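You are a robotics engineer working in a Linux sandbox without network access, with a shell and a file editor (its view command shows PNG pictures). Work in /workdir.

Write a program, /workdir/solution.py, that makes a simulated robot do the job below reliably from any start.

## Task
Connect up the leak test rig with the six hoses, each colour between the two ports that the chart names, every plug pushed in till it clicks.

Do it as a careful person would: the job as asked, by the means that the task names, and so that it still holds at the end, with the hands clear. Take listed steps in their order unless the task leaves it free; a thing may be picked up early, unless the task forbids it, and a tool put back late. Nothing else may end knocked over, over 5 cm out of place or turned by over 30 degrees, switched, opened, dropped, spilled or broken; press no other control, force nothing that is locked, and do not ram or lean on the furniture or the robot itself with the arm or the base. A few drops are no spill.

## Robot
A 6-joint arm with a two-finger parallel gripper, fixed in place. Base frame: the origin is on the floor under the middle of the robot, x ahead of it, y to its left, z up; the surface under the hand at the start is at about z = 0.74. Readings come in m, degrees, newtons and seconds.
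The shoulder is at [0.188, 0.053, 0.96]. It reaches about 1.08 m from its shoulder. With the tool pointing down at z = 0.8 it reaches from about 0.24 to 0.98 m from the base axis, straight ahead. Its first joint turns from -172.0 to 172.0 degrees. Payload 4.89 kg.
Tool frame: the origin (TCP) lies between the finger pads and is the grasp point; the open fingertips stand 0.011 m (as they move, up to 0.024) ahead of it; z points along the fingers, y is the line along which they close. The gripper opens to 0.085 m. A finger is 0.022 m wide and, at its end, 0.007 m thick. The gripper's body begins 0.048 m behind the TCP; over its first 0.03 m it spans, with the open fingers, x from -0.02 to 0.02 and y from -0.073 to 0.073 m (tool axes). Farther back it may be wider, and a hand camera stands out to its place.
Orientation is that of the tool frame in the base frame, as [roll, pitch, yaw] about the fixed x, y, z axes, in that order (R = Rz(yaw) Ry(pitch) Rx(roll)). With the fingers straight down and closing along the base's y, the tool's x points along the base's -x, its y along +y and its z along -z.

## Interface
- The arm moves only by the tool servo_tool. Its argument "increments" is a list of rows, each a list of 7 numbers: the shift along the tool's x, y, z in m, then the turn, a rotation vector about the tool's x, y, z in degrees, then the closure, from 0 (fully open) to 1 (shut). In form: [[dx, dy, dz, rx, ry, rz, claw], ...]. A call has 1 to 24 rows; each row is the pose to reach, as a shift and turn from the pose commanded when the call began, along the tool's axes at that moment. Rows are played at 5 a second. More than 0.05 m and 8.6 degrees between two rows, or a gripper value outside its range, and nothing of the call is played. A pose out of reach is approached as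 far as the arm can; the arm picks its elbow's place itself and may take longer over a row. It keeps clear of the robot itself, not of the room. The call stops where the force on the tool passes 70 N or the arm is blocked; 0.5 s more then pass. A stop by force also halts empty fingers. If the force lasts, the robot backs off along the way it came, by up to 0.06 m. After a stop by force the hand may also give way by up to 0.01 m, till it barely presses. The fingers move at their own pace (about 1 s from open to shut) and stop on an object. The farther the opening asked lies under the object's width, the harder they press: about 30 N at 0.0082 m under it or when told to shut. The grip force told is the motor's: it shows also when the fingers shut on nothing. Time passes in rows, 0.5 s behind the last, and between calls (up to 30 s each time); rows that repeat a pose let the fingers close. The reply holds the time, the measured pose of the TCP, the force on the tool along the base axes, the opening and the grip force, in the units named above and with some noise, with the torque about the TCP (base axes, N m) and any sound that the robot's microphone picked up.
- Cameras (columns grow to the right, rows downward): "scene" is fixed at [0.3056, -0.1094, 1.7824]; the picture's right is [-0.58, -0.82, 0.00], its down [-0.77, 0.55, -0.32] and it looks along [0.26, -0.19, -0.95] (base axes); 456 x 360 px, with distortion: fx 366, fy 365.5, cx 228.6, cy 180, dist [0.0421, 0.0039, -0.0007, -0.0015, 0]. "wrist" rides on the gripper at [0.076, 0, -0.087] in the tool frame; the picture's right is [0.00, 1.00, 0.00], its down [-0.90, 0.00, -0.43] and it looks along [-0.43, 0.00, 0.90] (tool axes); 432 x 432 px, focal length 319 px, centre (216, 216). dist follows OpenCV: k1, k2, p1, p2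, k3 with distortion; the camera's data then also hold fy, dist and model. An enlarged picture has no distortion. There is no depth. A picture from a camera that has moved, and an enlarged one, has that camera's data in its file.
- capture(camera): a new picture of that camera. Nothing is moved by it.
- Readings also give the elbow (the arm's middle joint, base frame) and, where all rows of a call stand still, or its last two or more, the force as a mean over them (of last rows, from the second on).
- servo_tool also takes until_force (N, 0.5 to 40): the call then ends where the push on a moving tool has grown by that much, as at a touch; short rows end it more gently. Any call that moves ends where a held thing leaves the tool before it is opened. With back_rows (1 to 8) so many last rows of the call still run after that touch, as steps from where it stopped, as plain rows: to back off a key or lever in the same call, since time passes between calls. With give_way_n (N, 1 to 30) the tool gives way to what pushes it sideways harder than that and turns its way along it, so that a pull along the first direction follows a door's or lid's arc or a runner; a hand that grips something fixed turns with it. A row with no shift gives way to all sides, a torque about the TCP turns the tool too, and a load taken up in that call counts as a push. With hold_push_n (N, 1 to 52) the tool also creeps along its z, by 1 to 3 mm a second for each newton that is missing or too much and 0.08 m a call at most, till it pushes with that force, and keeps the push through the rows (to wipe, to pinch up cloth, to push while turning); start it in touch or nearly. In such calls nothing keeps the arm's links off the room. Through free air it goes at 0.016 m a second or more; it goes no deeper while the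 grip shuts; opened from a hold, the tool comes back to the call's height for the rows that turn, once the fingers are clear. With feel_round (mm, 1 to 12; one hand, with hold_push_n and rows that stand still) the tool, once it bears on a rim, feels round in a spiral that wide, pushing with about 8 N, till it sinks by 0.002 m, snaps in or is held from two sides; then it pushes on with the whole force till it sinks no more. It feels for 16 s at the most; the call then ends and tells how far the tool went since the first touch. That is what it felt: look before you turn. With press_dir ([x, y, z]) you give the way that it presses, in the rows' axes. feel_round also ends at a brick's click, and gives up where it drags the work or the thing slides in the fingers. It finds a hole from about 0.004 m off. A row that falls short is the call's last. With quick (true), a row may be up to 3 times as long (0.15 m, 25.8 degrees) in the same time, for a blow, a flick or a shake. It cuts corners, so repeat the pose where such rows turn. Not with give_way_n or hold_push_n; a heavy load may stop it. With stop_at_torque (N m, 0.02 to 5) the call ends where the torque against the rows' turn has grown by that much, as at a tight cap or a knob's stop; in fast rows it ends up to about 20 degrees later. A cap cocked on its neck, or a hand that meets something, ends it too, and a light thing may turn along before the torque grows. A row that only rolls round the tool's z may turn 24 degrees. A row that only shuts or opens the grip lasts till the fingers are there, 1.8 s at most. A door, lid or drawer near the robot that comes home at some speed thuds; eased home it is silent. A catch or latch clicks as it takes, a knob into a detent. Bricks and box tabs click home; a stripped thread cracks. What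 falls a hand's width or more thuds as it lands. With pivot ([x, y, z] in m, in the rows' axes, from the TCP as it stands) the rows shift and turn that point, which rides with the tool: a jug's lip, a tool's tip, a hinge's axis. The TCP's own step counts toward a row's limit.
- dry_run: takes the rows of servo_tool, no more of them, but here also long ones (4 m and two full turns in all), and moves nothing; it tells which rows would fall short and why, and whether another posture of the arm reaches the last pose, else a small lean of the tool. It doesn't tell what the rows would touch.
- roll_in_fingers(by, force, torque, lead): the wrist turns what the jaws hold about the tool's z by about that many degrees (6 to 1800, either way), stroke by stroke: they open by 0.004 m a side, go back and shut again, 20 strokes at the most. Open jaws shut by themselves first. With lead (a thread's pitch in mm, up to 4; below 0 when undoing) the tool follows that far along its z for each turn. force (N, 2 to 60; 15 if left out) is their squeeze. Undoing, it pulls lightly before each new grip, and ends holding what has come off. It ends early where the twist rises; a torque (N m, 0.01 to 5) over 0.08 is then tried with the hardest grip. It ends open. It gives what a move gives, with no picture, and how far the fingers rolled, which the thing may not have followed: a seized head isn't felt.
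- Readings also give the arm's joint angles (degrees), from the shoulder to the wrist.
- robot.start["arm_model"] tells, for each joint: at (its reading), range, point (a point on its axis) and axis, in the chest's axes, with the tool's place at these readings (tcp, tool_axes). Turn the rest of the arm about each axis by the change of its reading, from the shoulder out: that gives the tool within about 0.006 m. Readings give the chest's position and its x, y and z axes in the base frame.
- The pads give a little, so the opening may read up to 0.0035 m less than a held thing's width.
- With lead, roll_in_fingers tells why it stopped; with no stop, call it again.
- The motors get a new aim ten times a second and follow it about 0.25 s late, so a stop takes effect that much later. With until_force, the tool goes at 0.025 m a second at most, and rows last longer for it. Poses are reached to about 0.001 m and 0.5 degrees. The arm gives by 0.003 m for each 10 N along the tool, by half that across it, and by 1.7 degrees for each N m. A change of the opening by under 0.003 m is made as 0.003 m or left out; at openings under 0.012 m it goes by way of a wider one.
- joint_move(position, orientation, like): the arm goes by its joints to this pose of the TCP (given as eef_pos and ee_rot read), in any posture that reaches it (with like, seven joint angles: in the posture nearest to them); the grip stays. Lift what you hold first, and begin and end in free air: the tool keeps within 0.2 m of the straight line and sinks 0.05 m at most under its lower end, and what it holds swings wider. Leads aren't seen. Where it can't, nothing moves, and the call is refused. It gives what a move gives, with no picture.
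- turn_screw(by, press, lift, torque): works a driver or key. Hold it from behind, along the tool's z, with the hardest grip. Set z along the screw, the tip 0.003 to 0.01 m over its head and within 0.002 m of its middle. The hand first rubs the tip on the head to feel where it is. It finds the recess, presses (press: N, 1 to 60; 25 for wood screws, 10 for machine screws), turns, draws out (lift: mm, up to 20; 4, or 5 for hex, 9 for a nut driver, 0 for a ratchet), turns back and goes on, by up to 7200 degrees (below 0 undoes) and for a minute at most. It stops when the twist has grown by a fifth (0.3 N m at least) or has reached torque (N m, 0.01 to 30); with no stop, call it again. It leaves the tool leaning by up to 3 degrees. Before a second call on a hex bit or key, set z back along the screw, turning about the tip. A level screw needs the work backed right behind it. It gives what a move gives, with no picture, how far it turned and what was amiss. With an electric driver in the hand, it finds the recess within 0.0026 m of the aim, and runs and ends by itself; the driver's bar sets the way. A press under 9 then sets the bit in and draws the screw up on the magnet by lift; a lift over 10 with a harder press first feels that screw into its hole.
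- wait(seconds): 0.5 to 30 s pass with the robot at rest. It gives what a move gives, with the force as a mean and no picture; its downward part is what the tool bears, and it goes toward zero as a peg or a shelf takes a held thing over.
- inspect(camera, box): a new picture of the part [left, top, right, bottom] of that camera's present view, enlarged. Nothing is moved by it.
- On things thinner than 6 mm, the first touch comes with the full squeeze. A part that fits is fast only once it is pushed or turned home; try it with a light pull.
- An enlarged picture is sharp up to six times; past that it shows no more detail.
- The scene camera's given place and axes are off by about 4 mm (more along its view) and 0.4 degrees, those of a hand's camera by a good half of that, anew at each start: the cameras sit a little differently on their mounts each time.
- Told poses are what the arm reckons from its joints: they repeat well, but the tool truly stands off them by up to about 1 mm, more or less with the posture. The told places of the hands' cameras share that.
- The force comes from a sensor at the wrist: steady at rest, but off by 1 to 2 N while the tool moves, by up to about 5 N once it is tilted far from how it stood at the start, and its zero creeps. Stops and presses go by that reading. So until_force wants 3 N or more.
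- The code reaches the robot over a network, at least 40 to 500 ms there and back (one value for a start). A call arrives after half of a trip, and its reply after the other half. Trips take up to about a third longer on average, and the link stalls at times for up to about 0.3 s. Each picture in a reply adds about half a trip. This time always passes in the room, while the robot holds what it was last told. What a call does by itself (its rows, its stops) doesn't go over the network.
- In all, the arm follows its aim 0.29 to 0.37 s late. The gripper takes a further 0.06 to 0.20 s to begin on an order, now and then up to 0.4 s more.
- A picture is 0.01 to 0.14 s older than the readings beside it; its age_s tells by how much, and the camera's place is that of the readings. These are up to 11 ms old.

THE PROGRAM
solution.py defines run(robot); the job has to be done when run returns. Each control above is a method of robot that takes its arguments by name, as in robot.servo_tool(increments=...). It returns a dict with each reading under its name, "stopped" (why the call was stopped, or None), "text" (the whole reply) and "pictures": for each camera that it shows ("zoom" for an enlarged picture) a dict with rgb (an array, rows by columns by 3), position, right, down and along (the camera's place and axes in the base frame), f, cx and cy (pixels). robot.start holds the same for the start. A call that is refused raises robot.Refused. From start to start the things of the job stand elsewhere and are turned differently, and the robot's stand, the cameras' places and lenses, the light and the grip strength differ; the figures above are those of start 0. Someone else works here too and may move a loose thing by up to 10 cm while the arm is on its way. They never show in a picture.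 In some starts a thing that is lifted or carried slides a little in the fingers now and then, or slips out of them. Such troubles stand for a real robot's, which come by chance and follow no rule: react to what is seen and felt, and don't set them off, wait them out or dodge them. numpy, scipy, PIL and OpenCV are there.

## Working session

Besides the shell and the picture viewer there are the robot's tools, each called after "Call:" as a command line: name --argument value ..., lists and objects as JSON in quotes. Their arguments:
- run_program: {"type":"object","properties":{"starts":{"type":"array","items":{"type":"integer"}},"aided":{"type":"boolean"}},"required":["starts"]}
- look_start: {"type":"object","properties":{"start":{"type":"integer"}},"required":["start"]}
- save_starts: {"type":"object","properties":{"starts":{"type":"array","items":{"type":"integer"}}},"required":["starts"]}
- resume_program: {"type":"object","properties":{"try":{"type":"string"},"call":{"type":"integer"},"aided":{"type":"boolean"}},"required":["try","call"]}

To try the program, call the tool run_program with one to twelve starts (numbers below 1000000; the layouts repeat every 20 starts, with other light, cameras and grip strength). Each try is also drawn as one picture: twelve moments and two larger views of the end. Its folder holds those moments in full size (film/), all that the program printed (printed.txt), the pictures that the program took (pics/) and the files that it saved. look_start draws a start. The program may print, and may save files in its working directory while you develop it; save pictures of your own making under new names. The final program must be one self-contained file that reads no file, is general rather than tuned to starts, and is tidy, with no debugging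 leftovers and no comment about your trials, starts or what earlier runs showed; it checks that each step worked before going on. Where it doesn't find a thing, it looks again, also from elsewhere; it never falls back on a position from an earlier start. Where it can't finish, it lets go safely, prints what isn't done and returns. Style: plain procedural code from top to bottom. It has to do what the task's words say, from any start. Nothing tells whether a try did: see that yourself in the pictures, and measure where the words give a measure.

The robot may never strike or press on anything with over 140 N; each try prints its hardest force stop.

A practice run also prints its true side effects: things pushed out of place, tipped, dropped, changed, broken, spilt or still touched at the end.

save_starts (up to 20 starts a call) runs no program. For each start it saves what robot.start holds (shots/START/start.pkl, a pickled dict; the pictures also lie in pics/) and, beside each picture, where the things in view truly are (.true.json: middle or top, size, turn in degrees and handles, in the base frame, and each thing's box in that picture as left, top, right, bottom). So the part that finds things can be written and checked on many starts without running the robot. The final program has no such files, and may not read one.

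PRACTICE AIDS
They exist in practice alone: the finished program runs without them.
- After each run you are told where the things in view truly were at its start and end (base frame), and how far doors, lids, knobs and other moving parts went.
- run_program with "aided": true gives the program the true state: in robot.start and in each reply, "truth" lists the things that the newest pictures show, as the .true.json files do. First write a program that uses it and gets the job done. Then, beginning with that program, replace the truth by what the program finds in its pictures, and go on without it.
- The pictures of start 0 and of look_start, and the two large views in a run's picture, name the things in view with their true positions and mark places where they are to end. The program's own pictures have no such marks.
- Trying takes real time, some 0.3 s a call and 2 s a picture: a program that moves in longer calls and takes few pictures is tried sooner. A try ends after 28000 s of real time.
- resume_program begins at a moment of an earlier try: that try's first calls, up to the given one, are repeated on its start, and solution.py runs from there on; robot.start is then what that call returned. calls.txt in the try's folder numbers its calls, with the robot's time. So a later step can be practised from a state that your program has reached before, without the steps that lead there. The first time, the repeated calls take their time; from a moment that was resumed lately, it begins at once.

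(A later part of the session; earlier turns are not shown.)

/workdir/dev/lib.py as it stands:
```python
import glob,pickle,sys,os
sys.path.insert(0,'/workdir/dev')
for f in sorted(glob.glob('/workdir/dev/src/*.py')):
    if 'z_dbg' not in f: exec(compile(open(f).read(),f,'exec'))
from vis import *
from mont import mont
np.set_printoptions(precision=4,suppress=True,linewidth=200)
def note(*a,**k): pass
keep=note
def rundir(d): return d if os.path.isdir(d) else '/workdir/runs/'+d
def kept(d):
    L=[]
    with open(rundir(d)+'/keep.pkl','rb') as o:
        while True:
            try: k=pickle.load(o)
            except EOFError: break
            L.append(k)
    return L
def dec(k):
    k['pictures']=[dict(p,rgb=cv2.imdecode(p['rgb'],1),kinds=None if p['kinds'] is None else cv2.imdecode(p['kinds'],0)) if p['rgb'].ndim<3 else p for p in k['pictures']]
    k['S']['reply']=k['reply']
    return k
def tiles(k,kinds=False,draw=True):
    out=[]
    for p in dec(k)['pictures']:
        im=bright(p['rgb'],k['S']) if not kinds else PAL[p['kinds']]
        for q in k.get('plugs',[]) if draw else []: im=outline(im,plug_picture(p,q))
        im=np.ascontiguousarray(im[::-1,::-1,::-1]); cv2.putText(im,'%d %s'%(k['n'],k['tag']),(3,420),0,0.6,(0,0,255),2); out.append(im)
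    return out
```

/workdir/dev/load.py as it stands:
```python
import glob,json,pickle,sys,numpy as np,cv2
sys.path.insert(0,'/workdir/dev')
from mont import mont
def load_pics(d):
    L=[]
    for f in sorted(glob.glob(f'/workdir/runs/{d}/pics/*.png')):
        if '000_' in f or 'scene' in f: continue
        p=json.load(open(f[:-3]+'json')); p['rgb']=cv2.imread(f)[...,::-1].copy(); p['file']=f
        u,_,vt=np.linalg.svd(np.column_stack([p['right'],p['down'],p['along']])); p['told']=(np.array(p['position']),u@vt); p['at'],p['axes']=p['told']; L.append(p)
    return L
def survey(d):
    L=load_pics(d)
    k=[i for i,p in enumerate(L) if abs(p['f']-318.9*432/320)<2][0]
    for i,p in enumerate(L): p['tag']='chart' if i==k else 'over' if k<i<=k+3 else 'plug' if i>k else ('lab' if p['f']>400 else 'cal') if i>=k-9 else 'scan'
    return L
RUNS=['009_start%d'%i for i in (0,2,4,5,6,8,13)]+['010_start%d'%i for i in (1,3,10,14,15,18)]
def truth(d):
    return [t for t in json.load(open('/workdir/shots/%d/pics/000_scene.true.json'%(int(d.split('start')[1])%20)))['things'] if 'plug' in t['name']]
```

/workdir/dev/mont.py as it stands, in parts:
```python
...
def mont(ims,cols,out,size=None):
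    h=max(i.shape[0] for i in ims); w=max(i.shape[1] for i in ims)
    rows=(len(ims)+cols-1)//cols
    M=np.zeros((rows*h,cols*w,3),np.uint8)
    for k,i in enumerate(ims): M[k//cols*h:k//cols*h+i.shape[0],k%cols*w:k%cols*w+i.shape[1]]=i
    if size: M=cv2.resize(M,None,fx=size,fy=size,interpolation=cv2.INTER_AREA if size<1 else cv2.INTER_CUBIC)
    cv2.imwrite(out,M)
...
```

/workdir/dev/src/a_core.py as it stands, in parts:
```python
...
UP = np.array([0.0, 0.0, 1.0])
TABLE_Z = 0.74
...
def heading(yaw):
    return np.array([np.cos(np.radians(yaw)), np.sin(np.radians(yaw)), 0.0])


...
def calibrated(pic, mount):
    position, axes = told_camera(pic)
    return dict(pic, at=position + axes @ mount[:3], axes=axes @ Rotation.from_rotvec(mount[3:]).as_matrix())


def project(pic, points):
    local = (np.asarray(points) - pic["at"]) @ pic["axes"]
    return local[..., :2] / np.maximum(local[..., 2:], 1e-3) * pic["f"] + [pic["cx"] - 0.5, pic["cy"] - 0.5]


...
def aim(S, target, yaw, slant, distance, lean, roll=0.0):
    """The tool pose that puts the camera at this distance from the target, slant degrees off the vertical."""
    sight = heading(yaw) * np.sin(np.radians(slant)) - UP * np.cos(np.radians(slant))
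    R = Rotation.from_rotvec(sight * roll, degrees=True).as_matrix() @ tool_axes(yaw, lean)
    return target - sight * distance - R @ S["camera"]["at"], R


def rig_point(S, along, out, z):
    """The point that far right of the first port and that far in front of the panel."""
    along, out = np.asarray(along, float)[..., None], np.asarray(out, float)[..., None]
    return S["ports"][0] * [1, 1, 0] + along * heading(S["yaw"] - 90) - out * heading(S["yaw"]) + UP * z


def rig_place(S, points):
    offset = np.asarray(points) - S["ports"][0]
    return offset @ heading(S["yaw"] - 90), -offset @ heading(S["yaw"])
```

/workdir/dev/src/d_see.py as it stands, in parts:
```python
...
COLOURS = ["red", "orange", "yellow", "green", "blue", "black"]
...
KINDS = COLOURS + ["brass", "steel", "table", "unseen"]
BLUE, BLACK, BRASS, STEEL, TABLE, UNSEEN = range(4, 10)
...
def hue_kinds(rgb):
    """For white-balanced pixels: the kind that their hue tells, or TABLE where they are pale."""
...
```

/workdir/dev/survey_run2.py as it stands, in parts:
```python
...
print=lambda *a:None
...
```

View /workdir/pics/a.png

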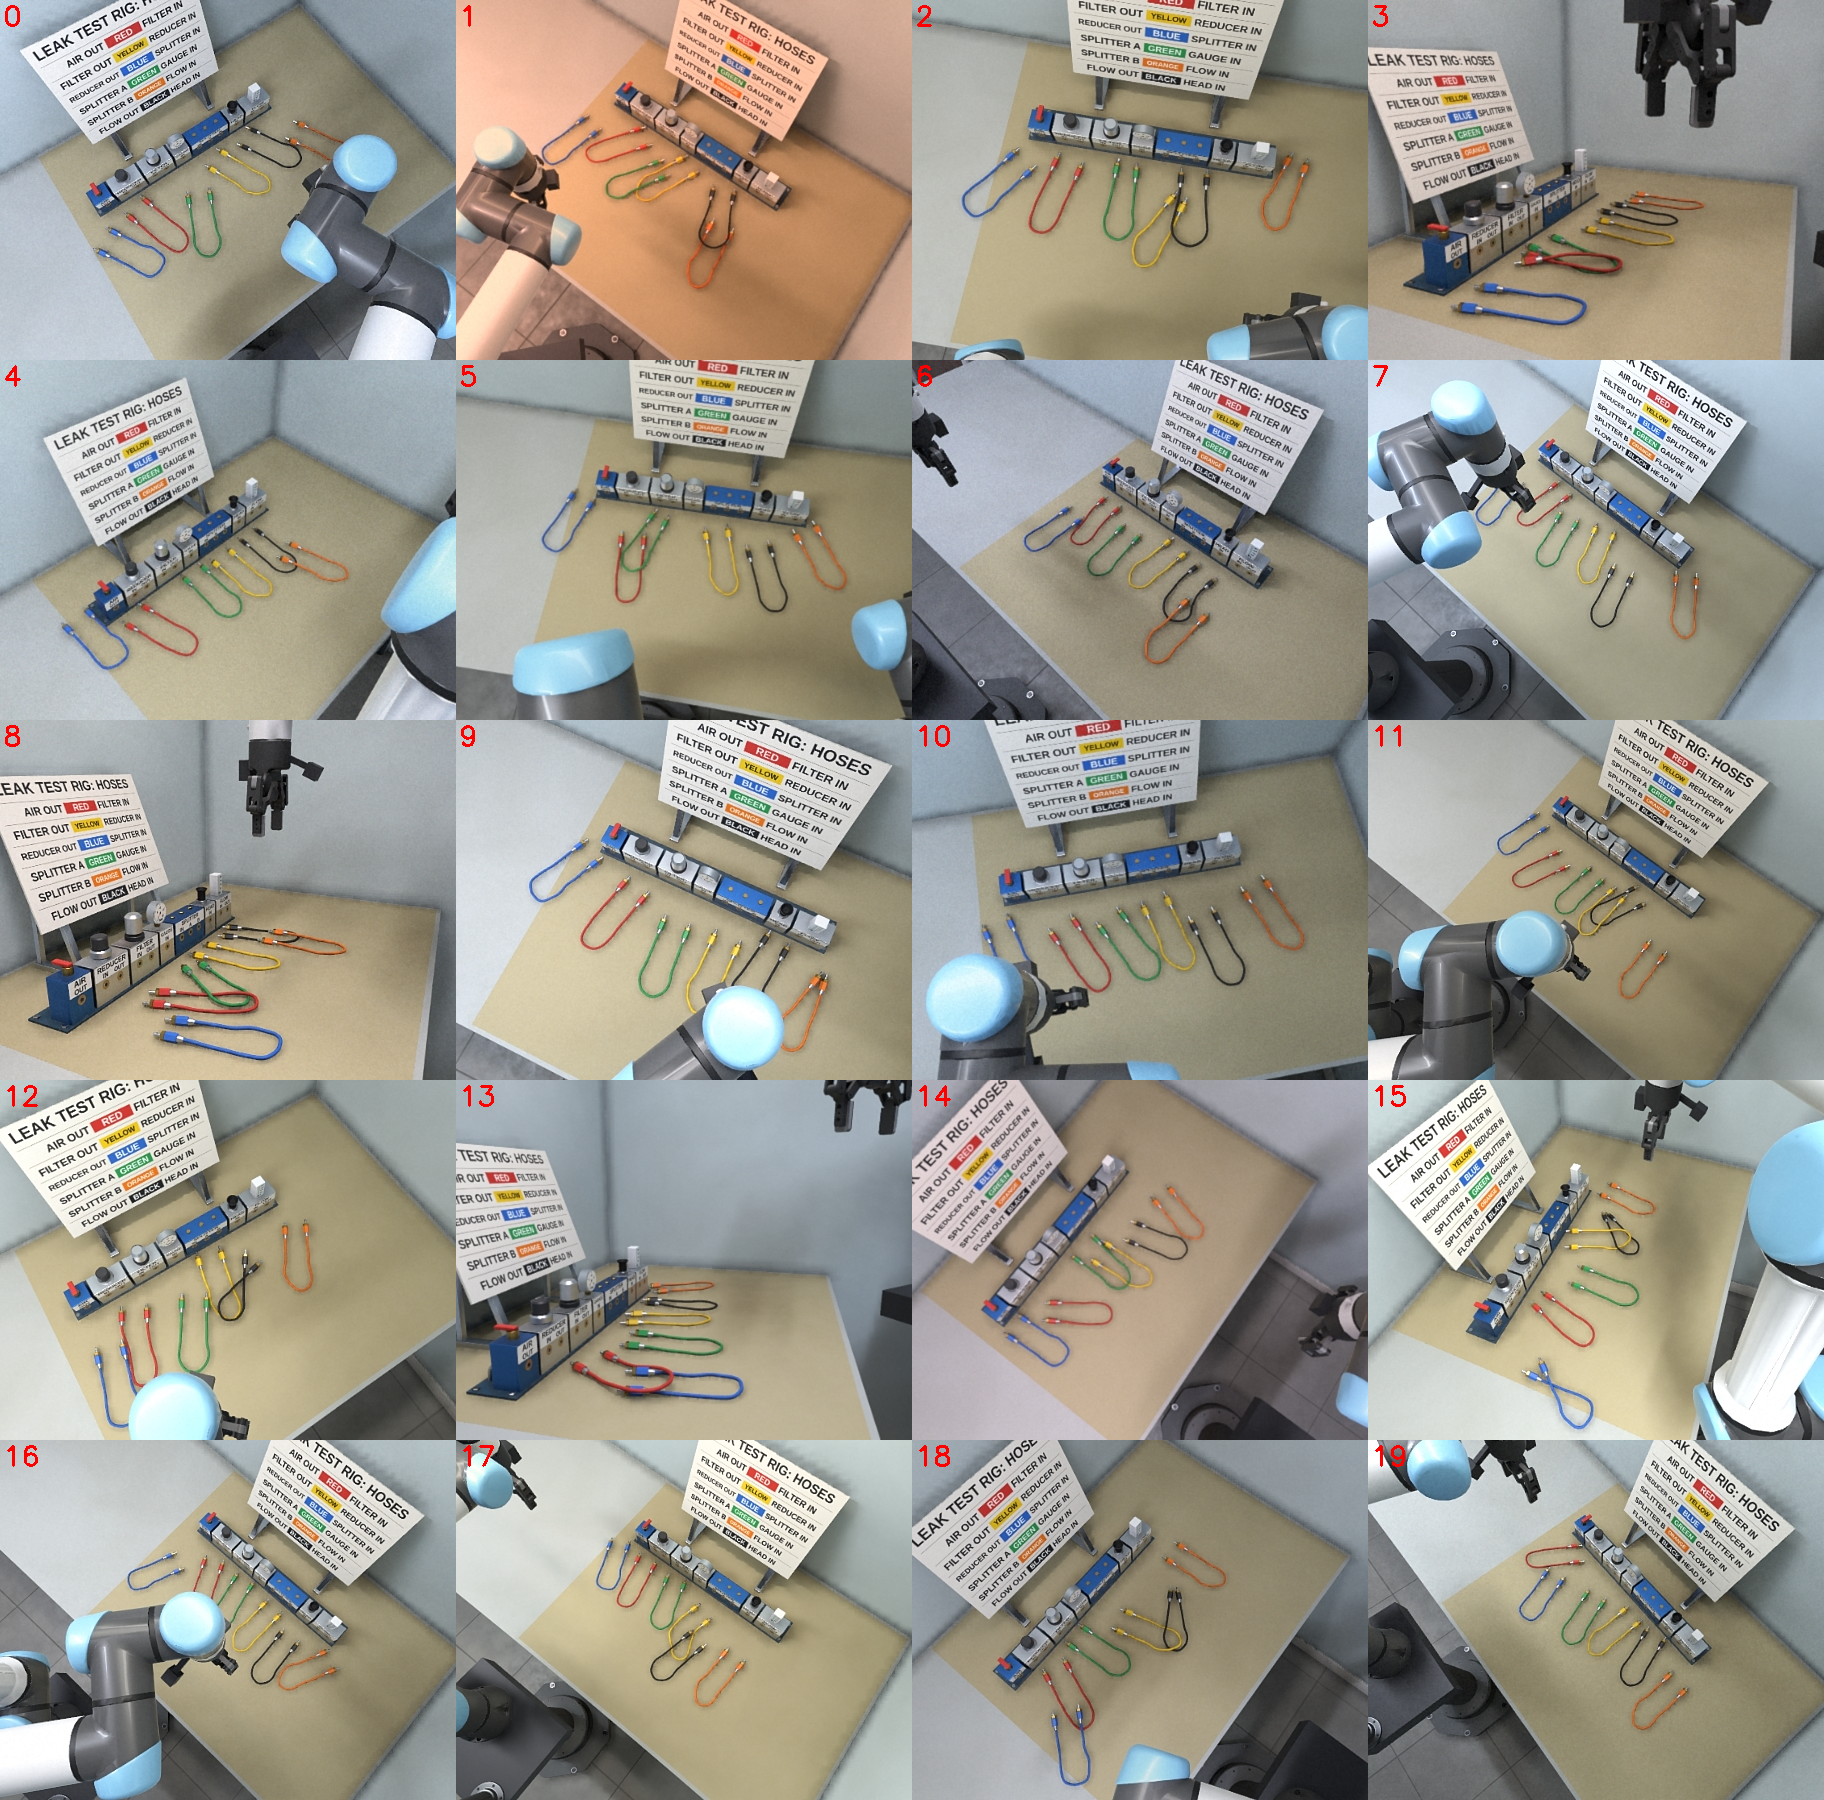

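```bash
cd /workdir/dev; cat survey_run2.py | head -60; cat vis.py mont.py; python3 -c "
from load import *
ims=[]
for d in ('009_start0','010_start10'):
    L=survey(d)
    for p in L:
        if p['tag'] in('lab','chart'): ims.append(p['rgb'][::-1,::-1,::-1]); print(p['tag'],p['f'],p['rgb'].shape)
mont(ims,4,'/workdir/pics/a.png',1.0)
"
```

```text
import numpy as np
import cv2
from scipy.optimize import least_squares, linear_sum_assignment, minimize
from scipy.spatial.transform import Rotation

UP = np.array([0.0, 0.0, 1.0])
TABLE_Z = 0.74
PORT_HEIGHT = 0.04
RING_RADIUS = 0.008
CAMERA_AT = np.array([0.076, 0.0, -0.087])


def unit(v):
    return np.asarray(v, float) / np.linalg.norm(v)


def heading(yaw):
    return np.array([np.cos(np.radians(yaw)), np.sin(np.radians(yaw)), 0.0])


def yaw_of(v):
    return float(np.degrees(np.arctan2(v[1], v[0])))


def wrap(angle):
    return (angle + 180.0) % 360.0 - 180.0


def tool_axes(yaw, lean=0.0):
    """Fingers down and leaning toward the heading yaw, with the camera behind them."""
    return Rotation.from_euler("ZY", [yaw, -lean], degrees=True).as_matrix() @ np.diag([-1.0, 1.0, -1.0])


def pose(S):
    reply = S["reply"]
    return np.array(reply["eef_pos"]), Rotation.from_euler("xyz", reply["ee_rot"], degrees=True).as_matrix()


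def move(S, *targets, step=0.04, turn=8.0, claw=None, rest=1, **options):
    """Go through the targets, each a (position, axes) pair, in straight lines."""
    if claw is not None:
        S["claw"] = claw
    p0, R0 = pose(S)
    path, p, R = [], p0, R0
    for q, Q in targets:
        Q = R if Q is None else Q
        rv = Rotation.from_matrix(R.T @ Q).as_rotvec()
        n = max(1, int(np.ceil(max(np.linalg.norm(q - p) / step, np.degrees(np.linalg.norm(rv)) / turn))))
        path += [(p + (q - p) * k / n, R @ Rotation.from_rotvec(rv * k / n).as_matrix()) for k in range(1, n + 1)]
        p, R = np.array(q, float), Q
    path += [path[-1]] * rest
    for first in range(0, len(path), 18):
        part = path[first:first + 18]
        rows = [[*(R0.T @ (q - p0)), *Rotation.from_matrix(R0.T @ Q).as_rotvec(degrees=True), S["claw"]]
                for q, Q in part]
        S["reply"] = S["robot"].servo_tool(increments=np.array(rows).tolist(), **options)
        if S["reply"]["stopped"]:
            return False
        p0, R0 = part[-1]
    return True
import numpy as np,cv2
PAL=np.array([[220,30,30],[255,130,0],[240,230,0],[0,170,60],[30,60,255],[0,0,0],[150,100,20],[220,220,255],[128,128,110],[90,0,90]],np.uint8)
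def outline(rgb,drawn,col=(255,0,255)):
    o=rgb.copy()
    e=cv2.morphologyEx(drawn,cv2.MORPH_GRADIENT,np.ones((2,2),np.uint8))>0
    o[e]=col; return o
def bright(rgb,S): return np.clip(rgb/S['white']*230,0,255).astype(np.uint8)
import sys,cv2,numpy as np
def mont(ims,cols,out,size=None):
    h=max(i.shape[0] for i in ims); w=max(i.shape[1] for i in ims)
    rows=(len(ims)+cols-1)//cols
    M=np.zeros((rows*h,cols*w,3),np.uint8)
    for k,i in enumerate(ims): M[k//cols*h:k//cols*h+i.shape[0],k%cols*w:k%cols*w+i.shape[1]]=i
    if size: M=cv2.resize(M,None,fx=size,fy=size,interpolation=cv2.INTER_AREA if size<1 else cv2.INTER_CUBIC)
    cv2.imwrite(out,M)
if __name__=='__main__':
    ims=[]
    for f in sys.argv[3:]:
        i=cv2.imread(f); cv2.putText(i,f.split('/')[-1][:-4],(3,14),0,0.5,(255,0,255),1); ims.append(i)
    mont(ims,int(sys.argv[2]),sys.argv[1])
lab 637.9 (432, 432, 3)
lab 637.9 (432, 432, 3)
lab 637.9 (432, 432, 3)
lab 637.9 (432, 432, 3)
chart 430.6 (432, 432, 3)
lab 637.9 (432, 432, 3)
lab 637.9 (432, 432, 3)
lab 637.9 (432, 432, 3)
lab 637.9 (432, 432, 3)
chart 430.6 (432, 432, 3)
```

View /workdir/pics/a.png

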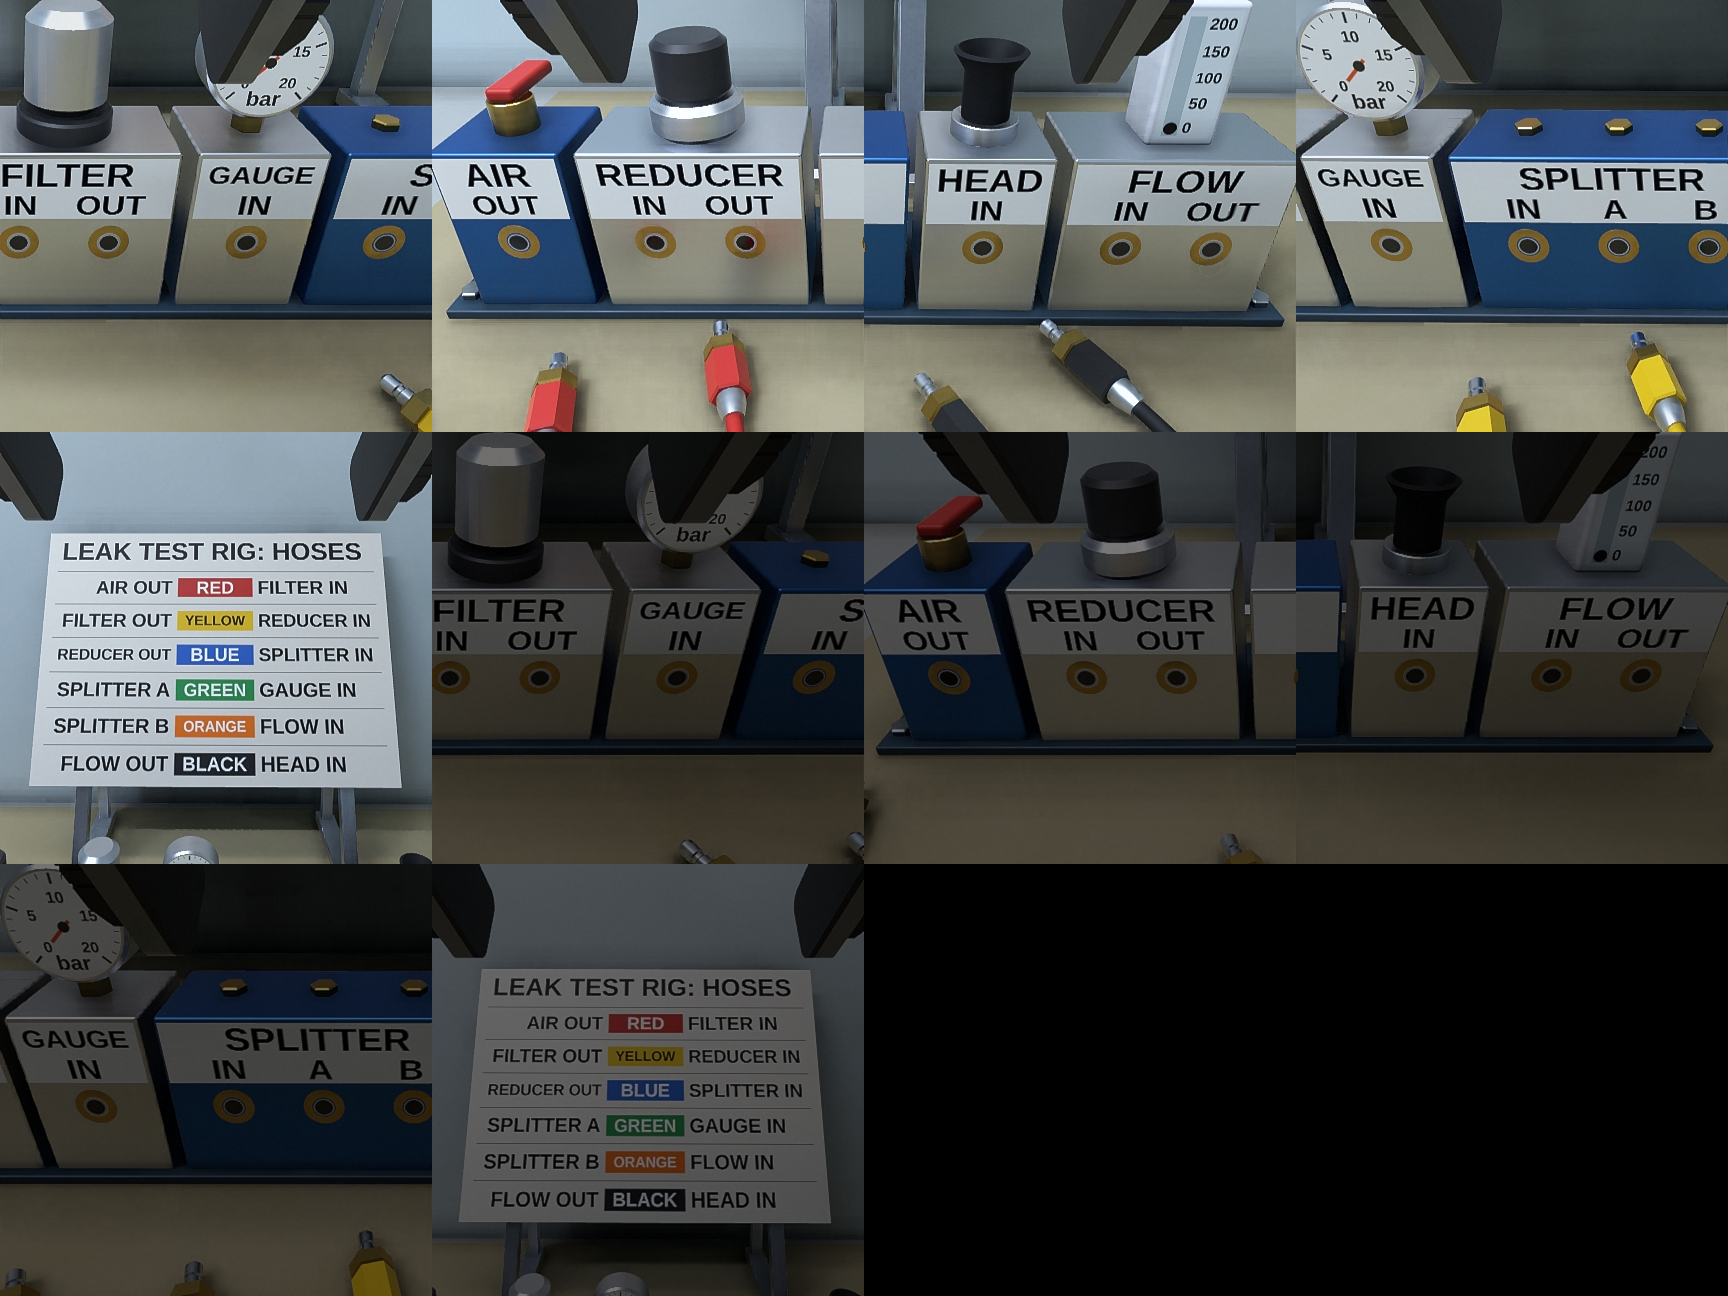

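```bash
cd /workdir/dev; cat > src/c_chart.py <<'EOF'


# ---------------------------------------------------------------- reading the chart

def flatten(pic, middle, right, down, width, height, step):
    """A rectangle about the middle, as seen square on."""
    x, y = np.meshgrid(np.arange(-width / 2, width / 2, step), np.arange(-height / 2, height / 2, step))
    pixels = project(pic, middle + x[..., None] * right + y[..., None] * down).astype(np.float32)
    return cv2.remap(pic["rgb"], pixels, None, cv2.INTER_LINEAR).astype(np.float32)


def letters(patch):
    """The letter-sized dark marks on a patch of white, leaving out what touches its rim."""
    grey = patch.mean(2)
    dark = (grey < 0.58 * np.percentile(grey, 75)).astype(np.uint8)
    _, marks, stats, _ = cv2.connectedComponentsWithStats(dark)
    x, y, w, h = stats[:, :4].T
    inside = (x > 0) & (y > 0) & (x + w < dark.shape[1]) & (y + h < dark.shape[0])
    return (inside & (h > 0.2 * len(dark)) & (h < 0.8 * len(dark)))[marks] * dark


def word(marks, height=24):
    """The marks cut to their bounds and scaled to one height."""
    x, y, w, h = cv2.boundingRect(np.ascontiguousarray(marks))
    if not w:
        return np.zeros((height, height), np.float32)
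    return cv2.resize(marks[y:y + h, x:x + w].astype(np.float32), (max(1, w * height // h), height))


def likeness(one, other):
    """How alike two lines of text are, up to 1."""
    a, b = (cv2.GaussianBlur(cv2.resize(line, (160, 24)), (0, 0), 1.8).ravel() for line in (one, other))
    a, b = a - a.mean(), b - b.mean()
    return a @ b / (np.linalg.norm(a) * np.linalg.norm(b) + 1e-9) - abs(np.log(one.shape[1] / other.shape[1]))


def port_names(S, turn):
    """Each port's name as a line of text: its module's name, then the word above the port."""
    names, step = [], 0.0004
    places = rig_place(S, S["ports"])[0]
    for module in np.split(places, np.flatnonzero(np.diff(places) > 0.048) + 1):
        middle, width = rig_point(S, module.mean(), 0.0, S["ports"][0, 2] + 0.028), np.ptp(module) + 0.056
        move(S, aim(S, middle, S["yaw"] + turn, 58, 0.27, 42))
        pic = look(S, middle, width + 0.02)
        keep(S, "label", pictures=[pic])  #dbg
        marks = letters(flatten(pic, middle, heading(S["yaw"] - 90), -UP, width, 0.042, step))
        third = len(marks) // 3
        split = third + marks[third:2 * third].sum(1).argmin()
        for place in module - module.mean() + width / 2:
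            own = marks[split:, int((place - 0.019) / step):int((place + 0.019) / step)]
            names.append(np.hstack([word(marks[:split]), np.zeros((24, 11), np.float32), word(own)]))
    return names


def chart_rows(S, page):
    """The text left and right of each colour patch on the page. Also notes the paper's white."""
    paper = np.percentile(page.reshape(-1, 3), 70, axis=0)
    inked = ((page / paper).min(2) < 0.55).astype(np.uint8)
    rows = []
    for outline in cv2.findContours(inked, cv2.RETR_LIST, cv2.CHAIN_APPROX_SIMPLE)[0]:
        x, y, w, h = cv2.boundingRect(outline)
        if 15 < h < y and 2.5 < w / h < 6 and cv2.contourArea(outline) > 0.8 * w * h and 0 < x < len(page[0]) - w:
            band = page[y - h // 8:y + h + h // 8]
            rows.append((np.median(page[y:y + h, x:x + w][inked[y:y + h, x:x + w] > 0], 0),
                         band[:, max(0, x - 2 * w):x], band[:, x + w:x + 3 * w]))
    if not rows:
        return {}
    beside = np.vstack([left[:, -100:].reshape(-1, 3) for _, left, _ in rows])
    S["white"] = np.median(beside[beside.sum(1) >= np.median(beside.sum(1))], 0)
    texts = {}
    for patch, *sides in rows:
        kind = BLACK if (patch / S["white"]).max() < 0.35 else hue_kinds((patch / S["white"])[None, None])[0, 0]
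        texts[KINDS[kind]] = [word(letters(side)) for side in sides]
    return texts


def read_chart(S):
    """The two ports of each colour, found by matching the chart's lettering with that on the rig. None if unclear."""
    for aside, distance, turn in ((0.0, 0.52, 0), (0.0, 0.62, 12), (-0.1, 0.56, -12), (0.1, 0.56, 0)):
        middle = rig_point(S, S["length"] / 2 + aside, -0.2, TABLE_Z + 0.26)
        move(S, aim(S, middle, S["yaw"], 72, distance, 57))
        pic = look(S, middle, distance + 0.02)
        keep(S, "chart", pictures=[pic])  #dbg
        texts = chart_rows(S, flatten(pic, middle, heading(S["yaw"] - 90), -pic["axes"][:, 1], 0.6, 0.45, 0.001))
        note(S, "chart", list(texts))  #dbg
        if sorted(texts) != sorted(COLOURS):
            continue
        names = port_names(S, turn)
        scores = np.array([[likeness(text, name) for name in names] for colour in COLOURS for text in texts[colour]])
        entries, ports = linear_sum_assignment(-scores)
        note(S, "names", ports, scores[entries, ports], np.sort(scores, 1)[:, -2], S["white"])  #dbg
        if np.sum(scores[entries, ports] < 0.5) <= 1:
            return {colour: tuple(sorted(pair)) for colour, pair in zip(COLOURS, ports.reshape(-1, 2).tolist())}
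    return None
EOF
cat > t8.py <<'EOF'
from lib import *
import load
np.set_printoptions(precision=2)
ims=[]
for d in load.RUNS:
    L=load.survey(d); S=pickle.load(open(f'/workdir/runs/{d}/cal.pkl','rb')); S['length']=rig_place(S,S['ports'][-1])[0]
    old=S.get('white')
    labs=[calibrated(p,S['mount']) for p in L if p['tag']=='lab']; pic=calibrated([p for p in L if p['tag']=='chart'][0],S['mount'])
    def look(S,t,w): return min(labs,key=lambda p:np.linalg.norm(project(p,t)-216))
    move=lambda *a,**k:0; aim=lambda *a:0
    middle = rig_point(S, S["length"] / 2 , -0.2, TABLE_Z + 0.26)
    page=flatten(pic, middle, heading(S["yaw"] - 90), -pic["axes"][:, 1], 0.6, 0.45, 0.001)
    texts=chart_rows(S,page)
    print(d,list(texts),old,S['white'])
    ims.append(np.uint8(page.clip(0,255))[...,::-1])
    if len(texts)<6: continue
    names=port_names(S,0)
    scores = np.array([[likeness(text, name) for name in names] for colour in COLOURS for text in texts[colour]])
    e,p=linear_sum_assignment(-scores); print(p,scores[e,p],np.sort(scores,1)[:,-2].max())
    o=np.zeros((450,600,3),np.uint8); T=[t for c in COLOURS for t in texts[c]]
    for i in range(12):
        o[i*30:i*30+24,:T[i].shape[1]]=T[i][:,:300,None]*255; n=names[p[i]][:,:300]; o[i*30:i*30+24,300:300+n.shape[1]]=n[...,None]*255
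    ims.append(o)
mont(ims[:4]+ims[-8:-4],4,'/workdir/pics/a.png',0.7)
EOF
python3 t8.py
```

```text
009_start0 ['black', 'orange', 'green', 'blue', 'yellow', 'red'] [198. 207. 215.] [199. 208. 215.]Traceback (most recent call last):
  File "/workdir/dev/t8.py", line 17, in <module>
    names=port_names(S,0)
  File "/workdir/dev/src/c_chart.py", line 43, in port_names
    move(S, aim(S, middle, S["yaw"] + turn, 58, 0.27, 42))
            ~~~^^^^^^^^^^^^^^^^^^^^^^^^^^^^^^^^^^^^^^^^^^
  File "/workdir/dev/src/a_core.py", line 124, in aim
    return target - sight * distance - R @ S["camera"]["at"], R
                                           ~^^^^^^^^^^
KeyError: 'camera'
```

View /workdir/pics/a.png

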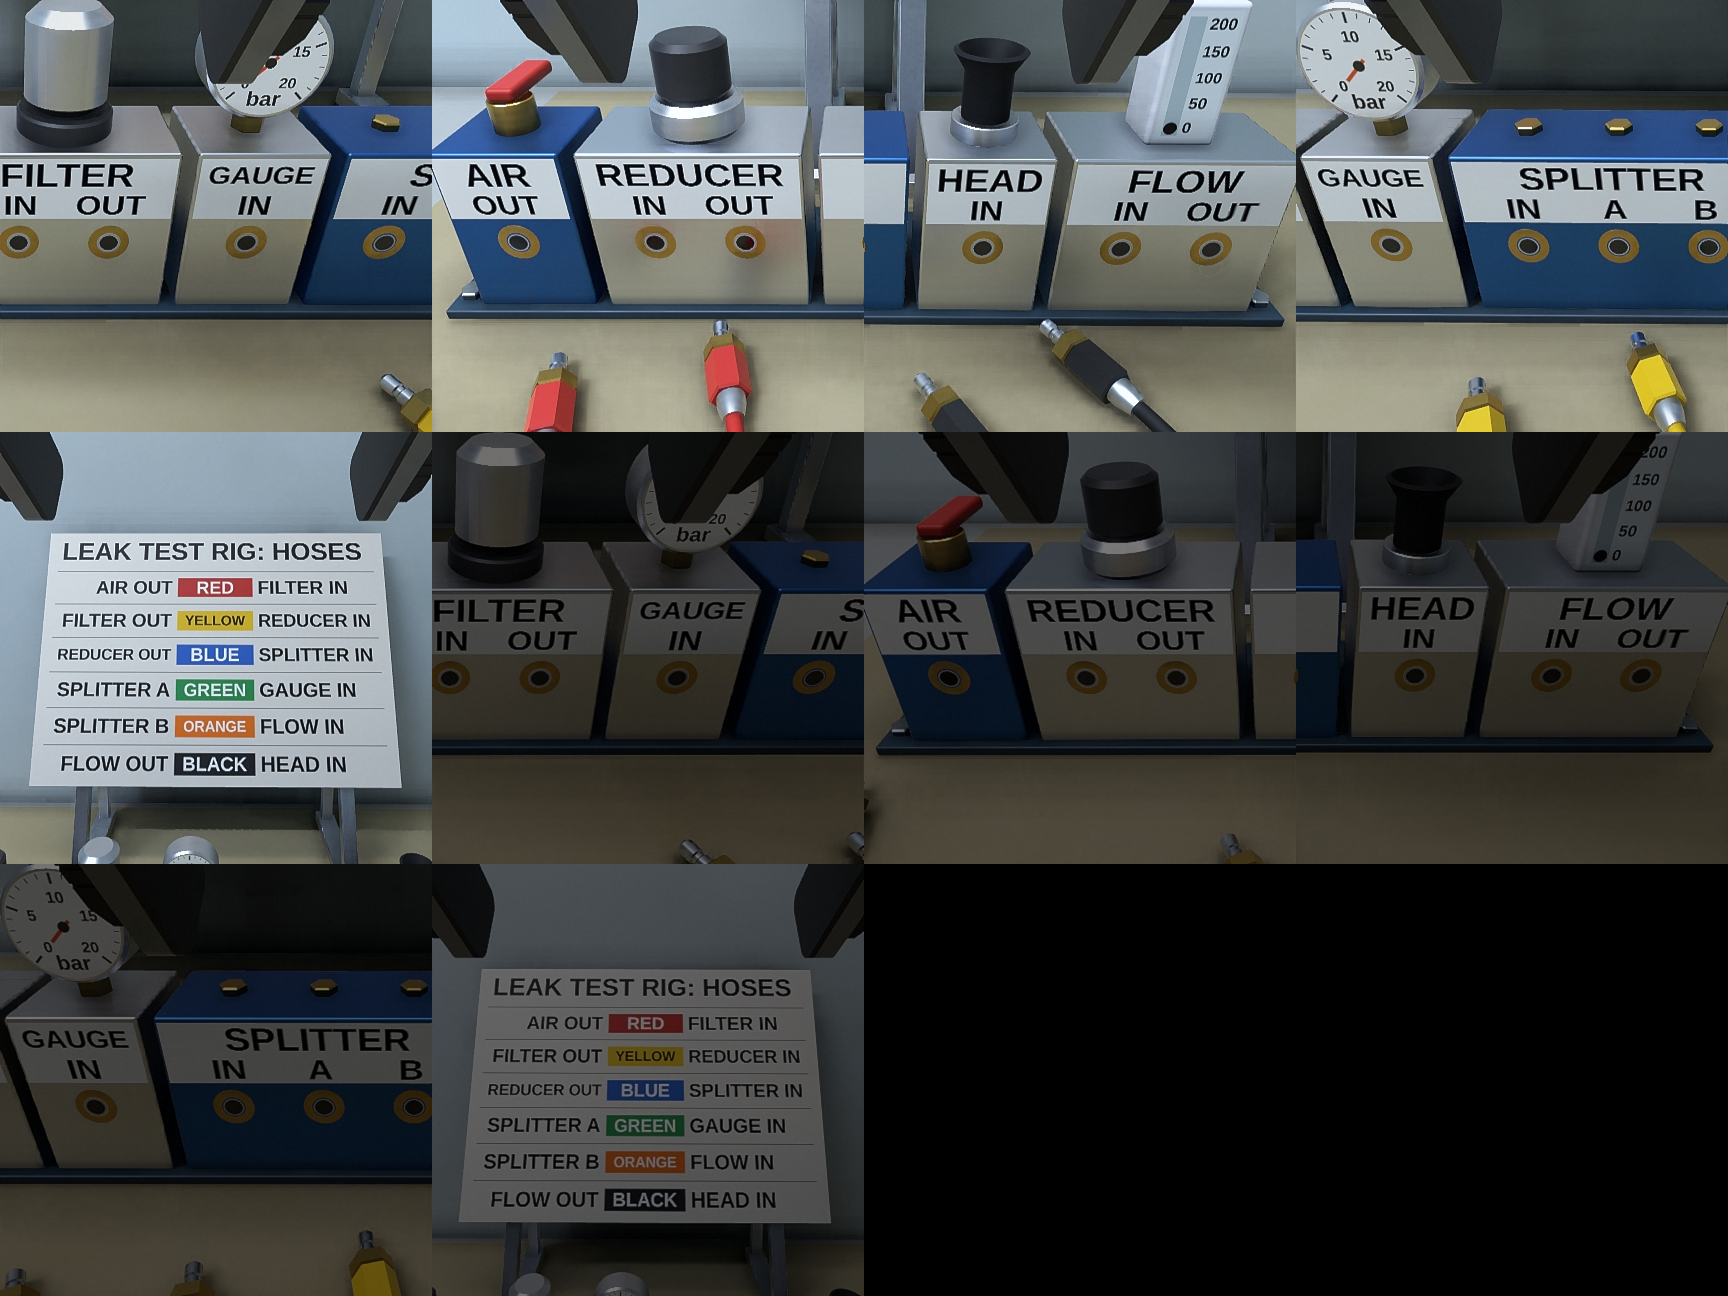

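```bash
cd /workdir/dev; sed -i 's/^from lib import \*/from lib import *\nimport lib/; s/    move=lambda \*a,\*\*k:0; aim=lambda \*a:0/    lib.move=lambda *a,**k:0; lib.aim=lambda *a:0; lib.look=look/' t8.py; python3 t8.py
```

```text
009_start0 ['black', 'orange', 'green', 'blue', 'yellow', 'red'] [198. 207. 215.] [199. 208. 215.]
[ 0  3  8 10  4  1  7  5  2  6 11  9] [ 0.79  0.86  0.81  0.92  0.93  0.85  0.87 -0.95  0.92  0.87  0.86  0.93] 0.80582763533832
009_start2 ['black', 'orange', 'green', 'blue', 'yellow', 'red'] [206. 212. 203.] [209. 215. 206.]
[ 0  3  8 10  4  1  7  5  2  6 11  9] [-0.53  0.75  0.85  0.73  0.82  0.52  0.82 -0.88  0.7   0.82  0.84  0.78] 0.7923460778722415
009_start4 ['black', 'orange', 'green', 'blue', 'yellow', 'red'] [199. 197. 194.] [200. 198. 195.]
[ 0  3  8 10  4  1  7  5  2  6 11  9] [ 0.87  0.89  0.84  0.86  0.9   0.83  0.85 -0.94  0.84  0.86  0.83  0.85] 0.8186091987968231
009_start5 ['black', 'orange', 'green', 'blue', 'yellow', 'red'] [220. 228. 222.] [222. 230. 224.]
[ 5  4  8 10  3  1  7  0  2  6 11  9] [-0.84  0.08  0.72  0.79 -0.21  0.78  0.93 -0.58  0.82  0.68  0.86  0.82] 0.8008688499480611
009_start6 ['black', 'orange', 'green', 'blue', 'yellow', 'red'] [232. 239. 249.] [232. 239. 249.]
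[ 0  3  8 10  4  1  7  5  2  6 11  9] [ 0.88  0.85  0.75  0.82  0.9   0.9   0.87 -0.93  0.93  0.84  0.8   0.83] 0.7551535117854394
009_start8 ['black', 'orange', 'green', 'blue', 'yellow', 'red'] [213. 229. 233.] [212. 229. 234.]
[ 0  3  8 10  4  1  7  5  2  6 11  9] [ 0.93  0.89  0.84  0.86  0.87  0.84  0.84 -1.03  0.8   0.9   0.83  0.77] 0.7649979551222097
009_start13 ['black', 'orange', 'green', 'blue', 'yellow', 'red'] [238. 232. 231.] [238. 233. 232.]
[ 0  3  8 10  4  1  7  5  2  6 11  9] [ 0.79  0.8   0.76  0.82  0.8   0.92  0.8  -0.99  0.91  0.83  0.8   0.77] 0.6909342499949706
010_start1 ['black', 'orange', 'green', 'blue', 'yellow', 'red'] [201. 207. 202.] [203. 208. 203.]
[ 0  3  8 10  5  1  7  4  2  6 11  9] [ 0.82 -0.03  0.82  0.67 -1.03  0.79  0.88  0.01  0.    0.8   0.72  0.6 ] 0.7692238283579633
010_start3 ['black', 'orange', 'green', 'blue', 'yellow', 'red'] [225. 217. 209.] [227. 219. 211.]
[ 0  3  8 10  4  1  7  5  2  6 11  9] [ 0.84  0.86  0.67  0.81  0.87  0.92  0.74 -0.92  0.71  0.55  0.82  0.66] 0.652854837971866
010_start10 ['black', 'orange', 'green', 'blue', 'yellow', 'red'] [95. 94. 94.] [95. 94. 94.]
[ 0  3  8 10  4  1  7  5  2  6 11  9] [ 0.68  0.89  0.84  0.86  0.87  0.79  0.79 -0.91  0.68  0.87  0.8   0.84] 0.768099741259459
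010_start14 ['black', 'orange', 'green', 'blue', 'yellow', 'red'] [221. 214. 216.] [222. 215. 217.]
[ 5  3  8 10  4  1  7  0  2  6 11  9] [-0.72 -0.24  0.54  0.82 -0.37  0.7   0.79 -0.68 -0.19  0.48  0.78  0.66] 0.6203956187681203
010_start15 ['black', 'orange', 'green', 'blue', 'yellow', 'red'] [205. 207. 204.] [206. 208. 205.]
[ 0  5  8 10  4  1  7  3  2  6 11  9] [ 0.84 -0.87  0.82  0.82 -0.08  0.81  0.81 -0.07  0.88  0.82  0.78  0.71] 0.7691012781056199
010_start18 ['black', 'orange', 'green', 'blue', 'yellow', 'red'] [250. 243. 239.] [252. 245. 241.]
[ 0  5  8 10  2  1  7  4  3  6 11  9] [ 0.64 -0.92  0.81  0.71  0.18  0.8   0.9   0.07 -0.43  0.66  0.75  0.64] 0.7831705024834292
```

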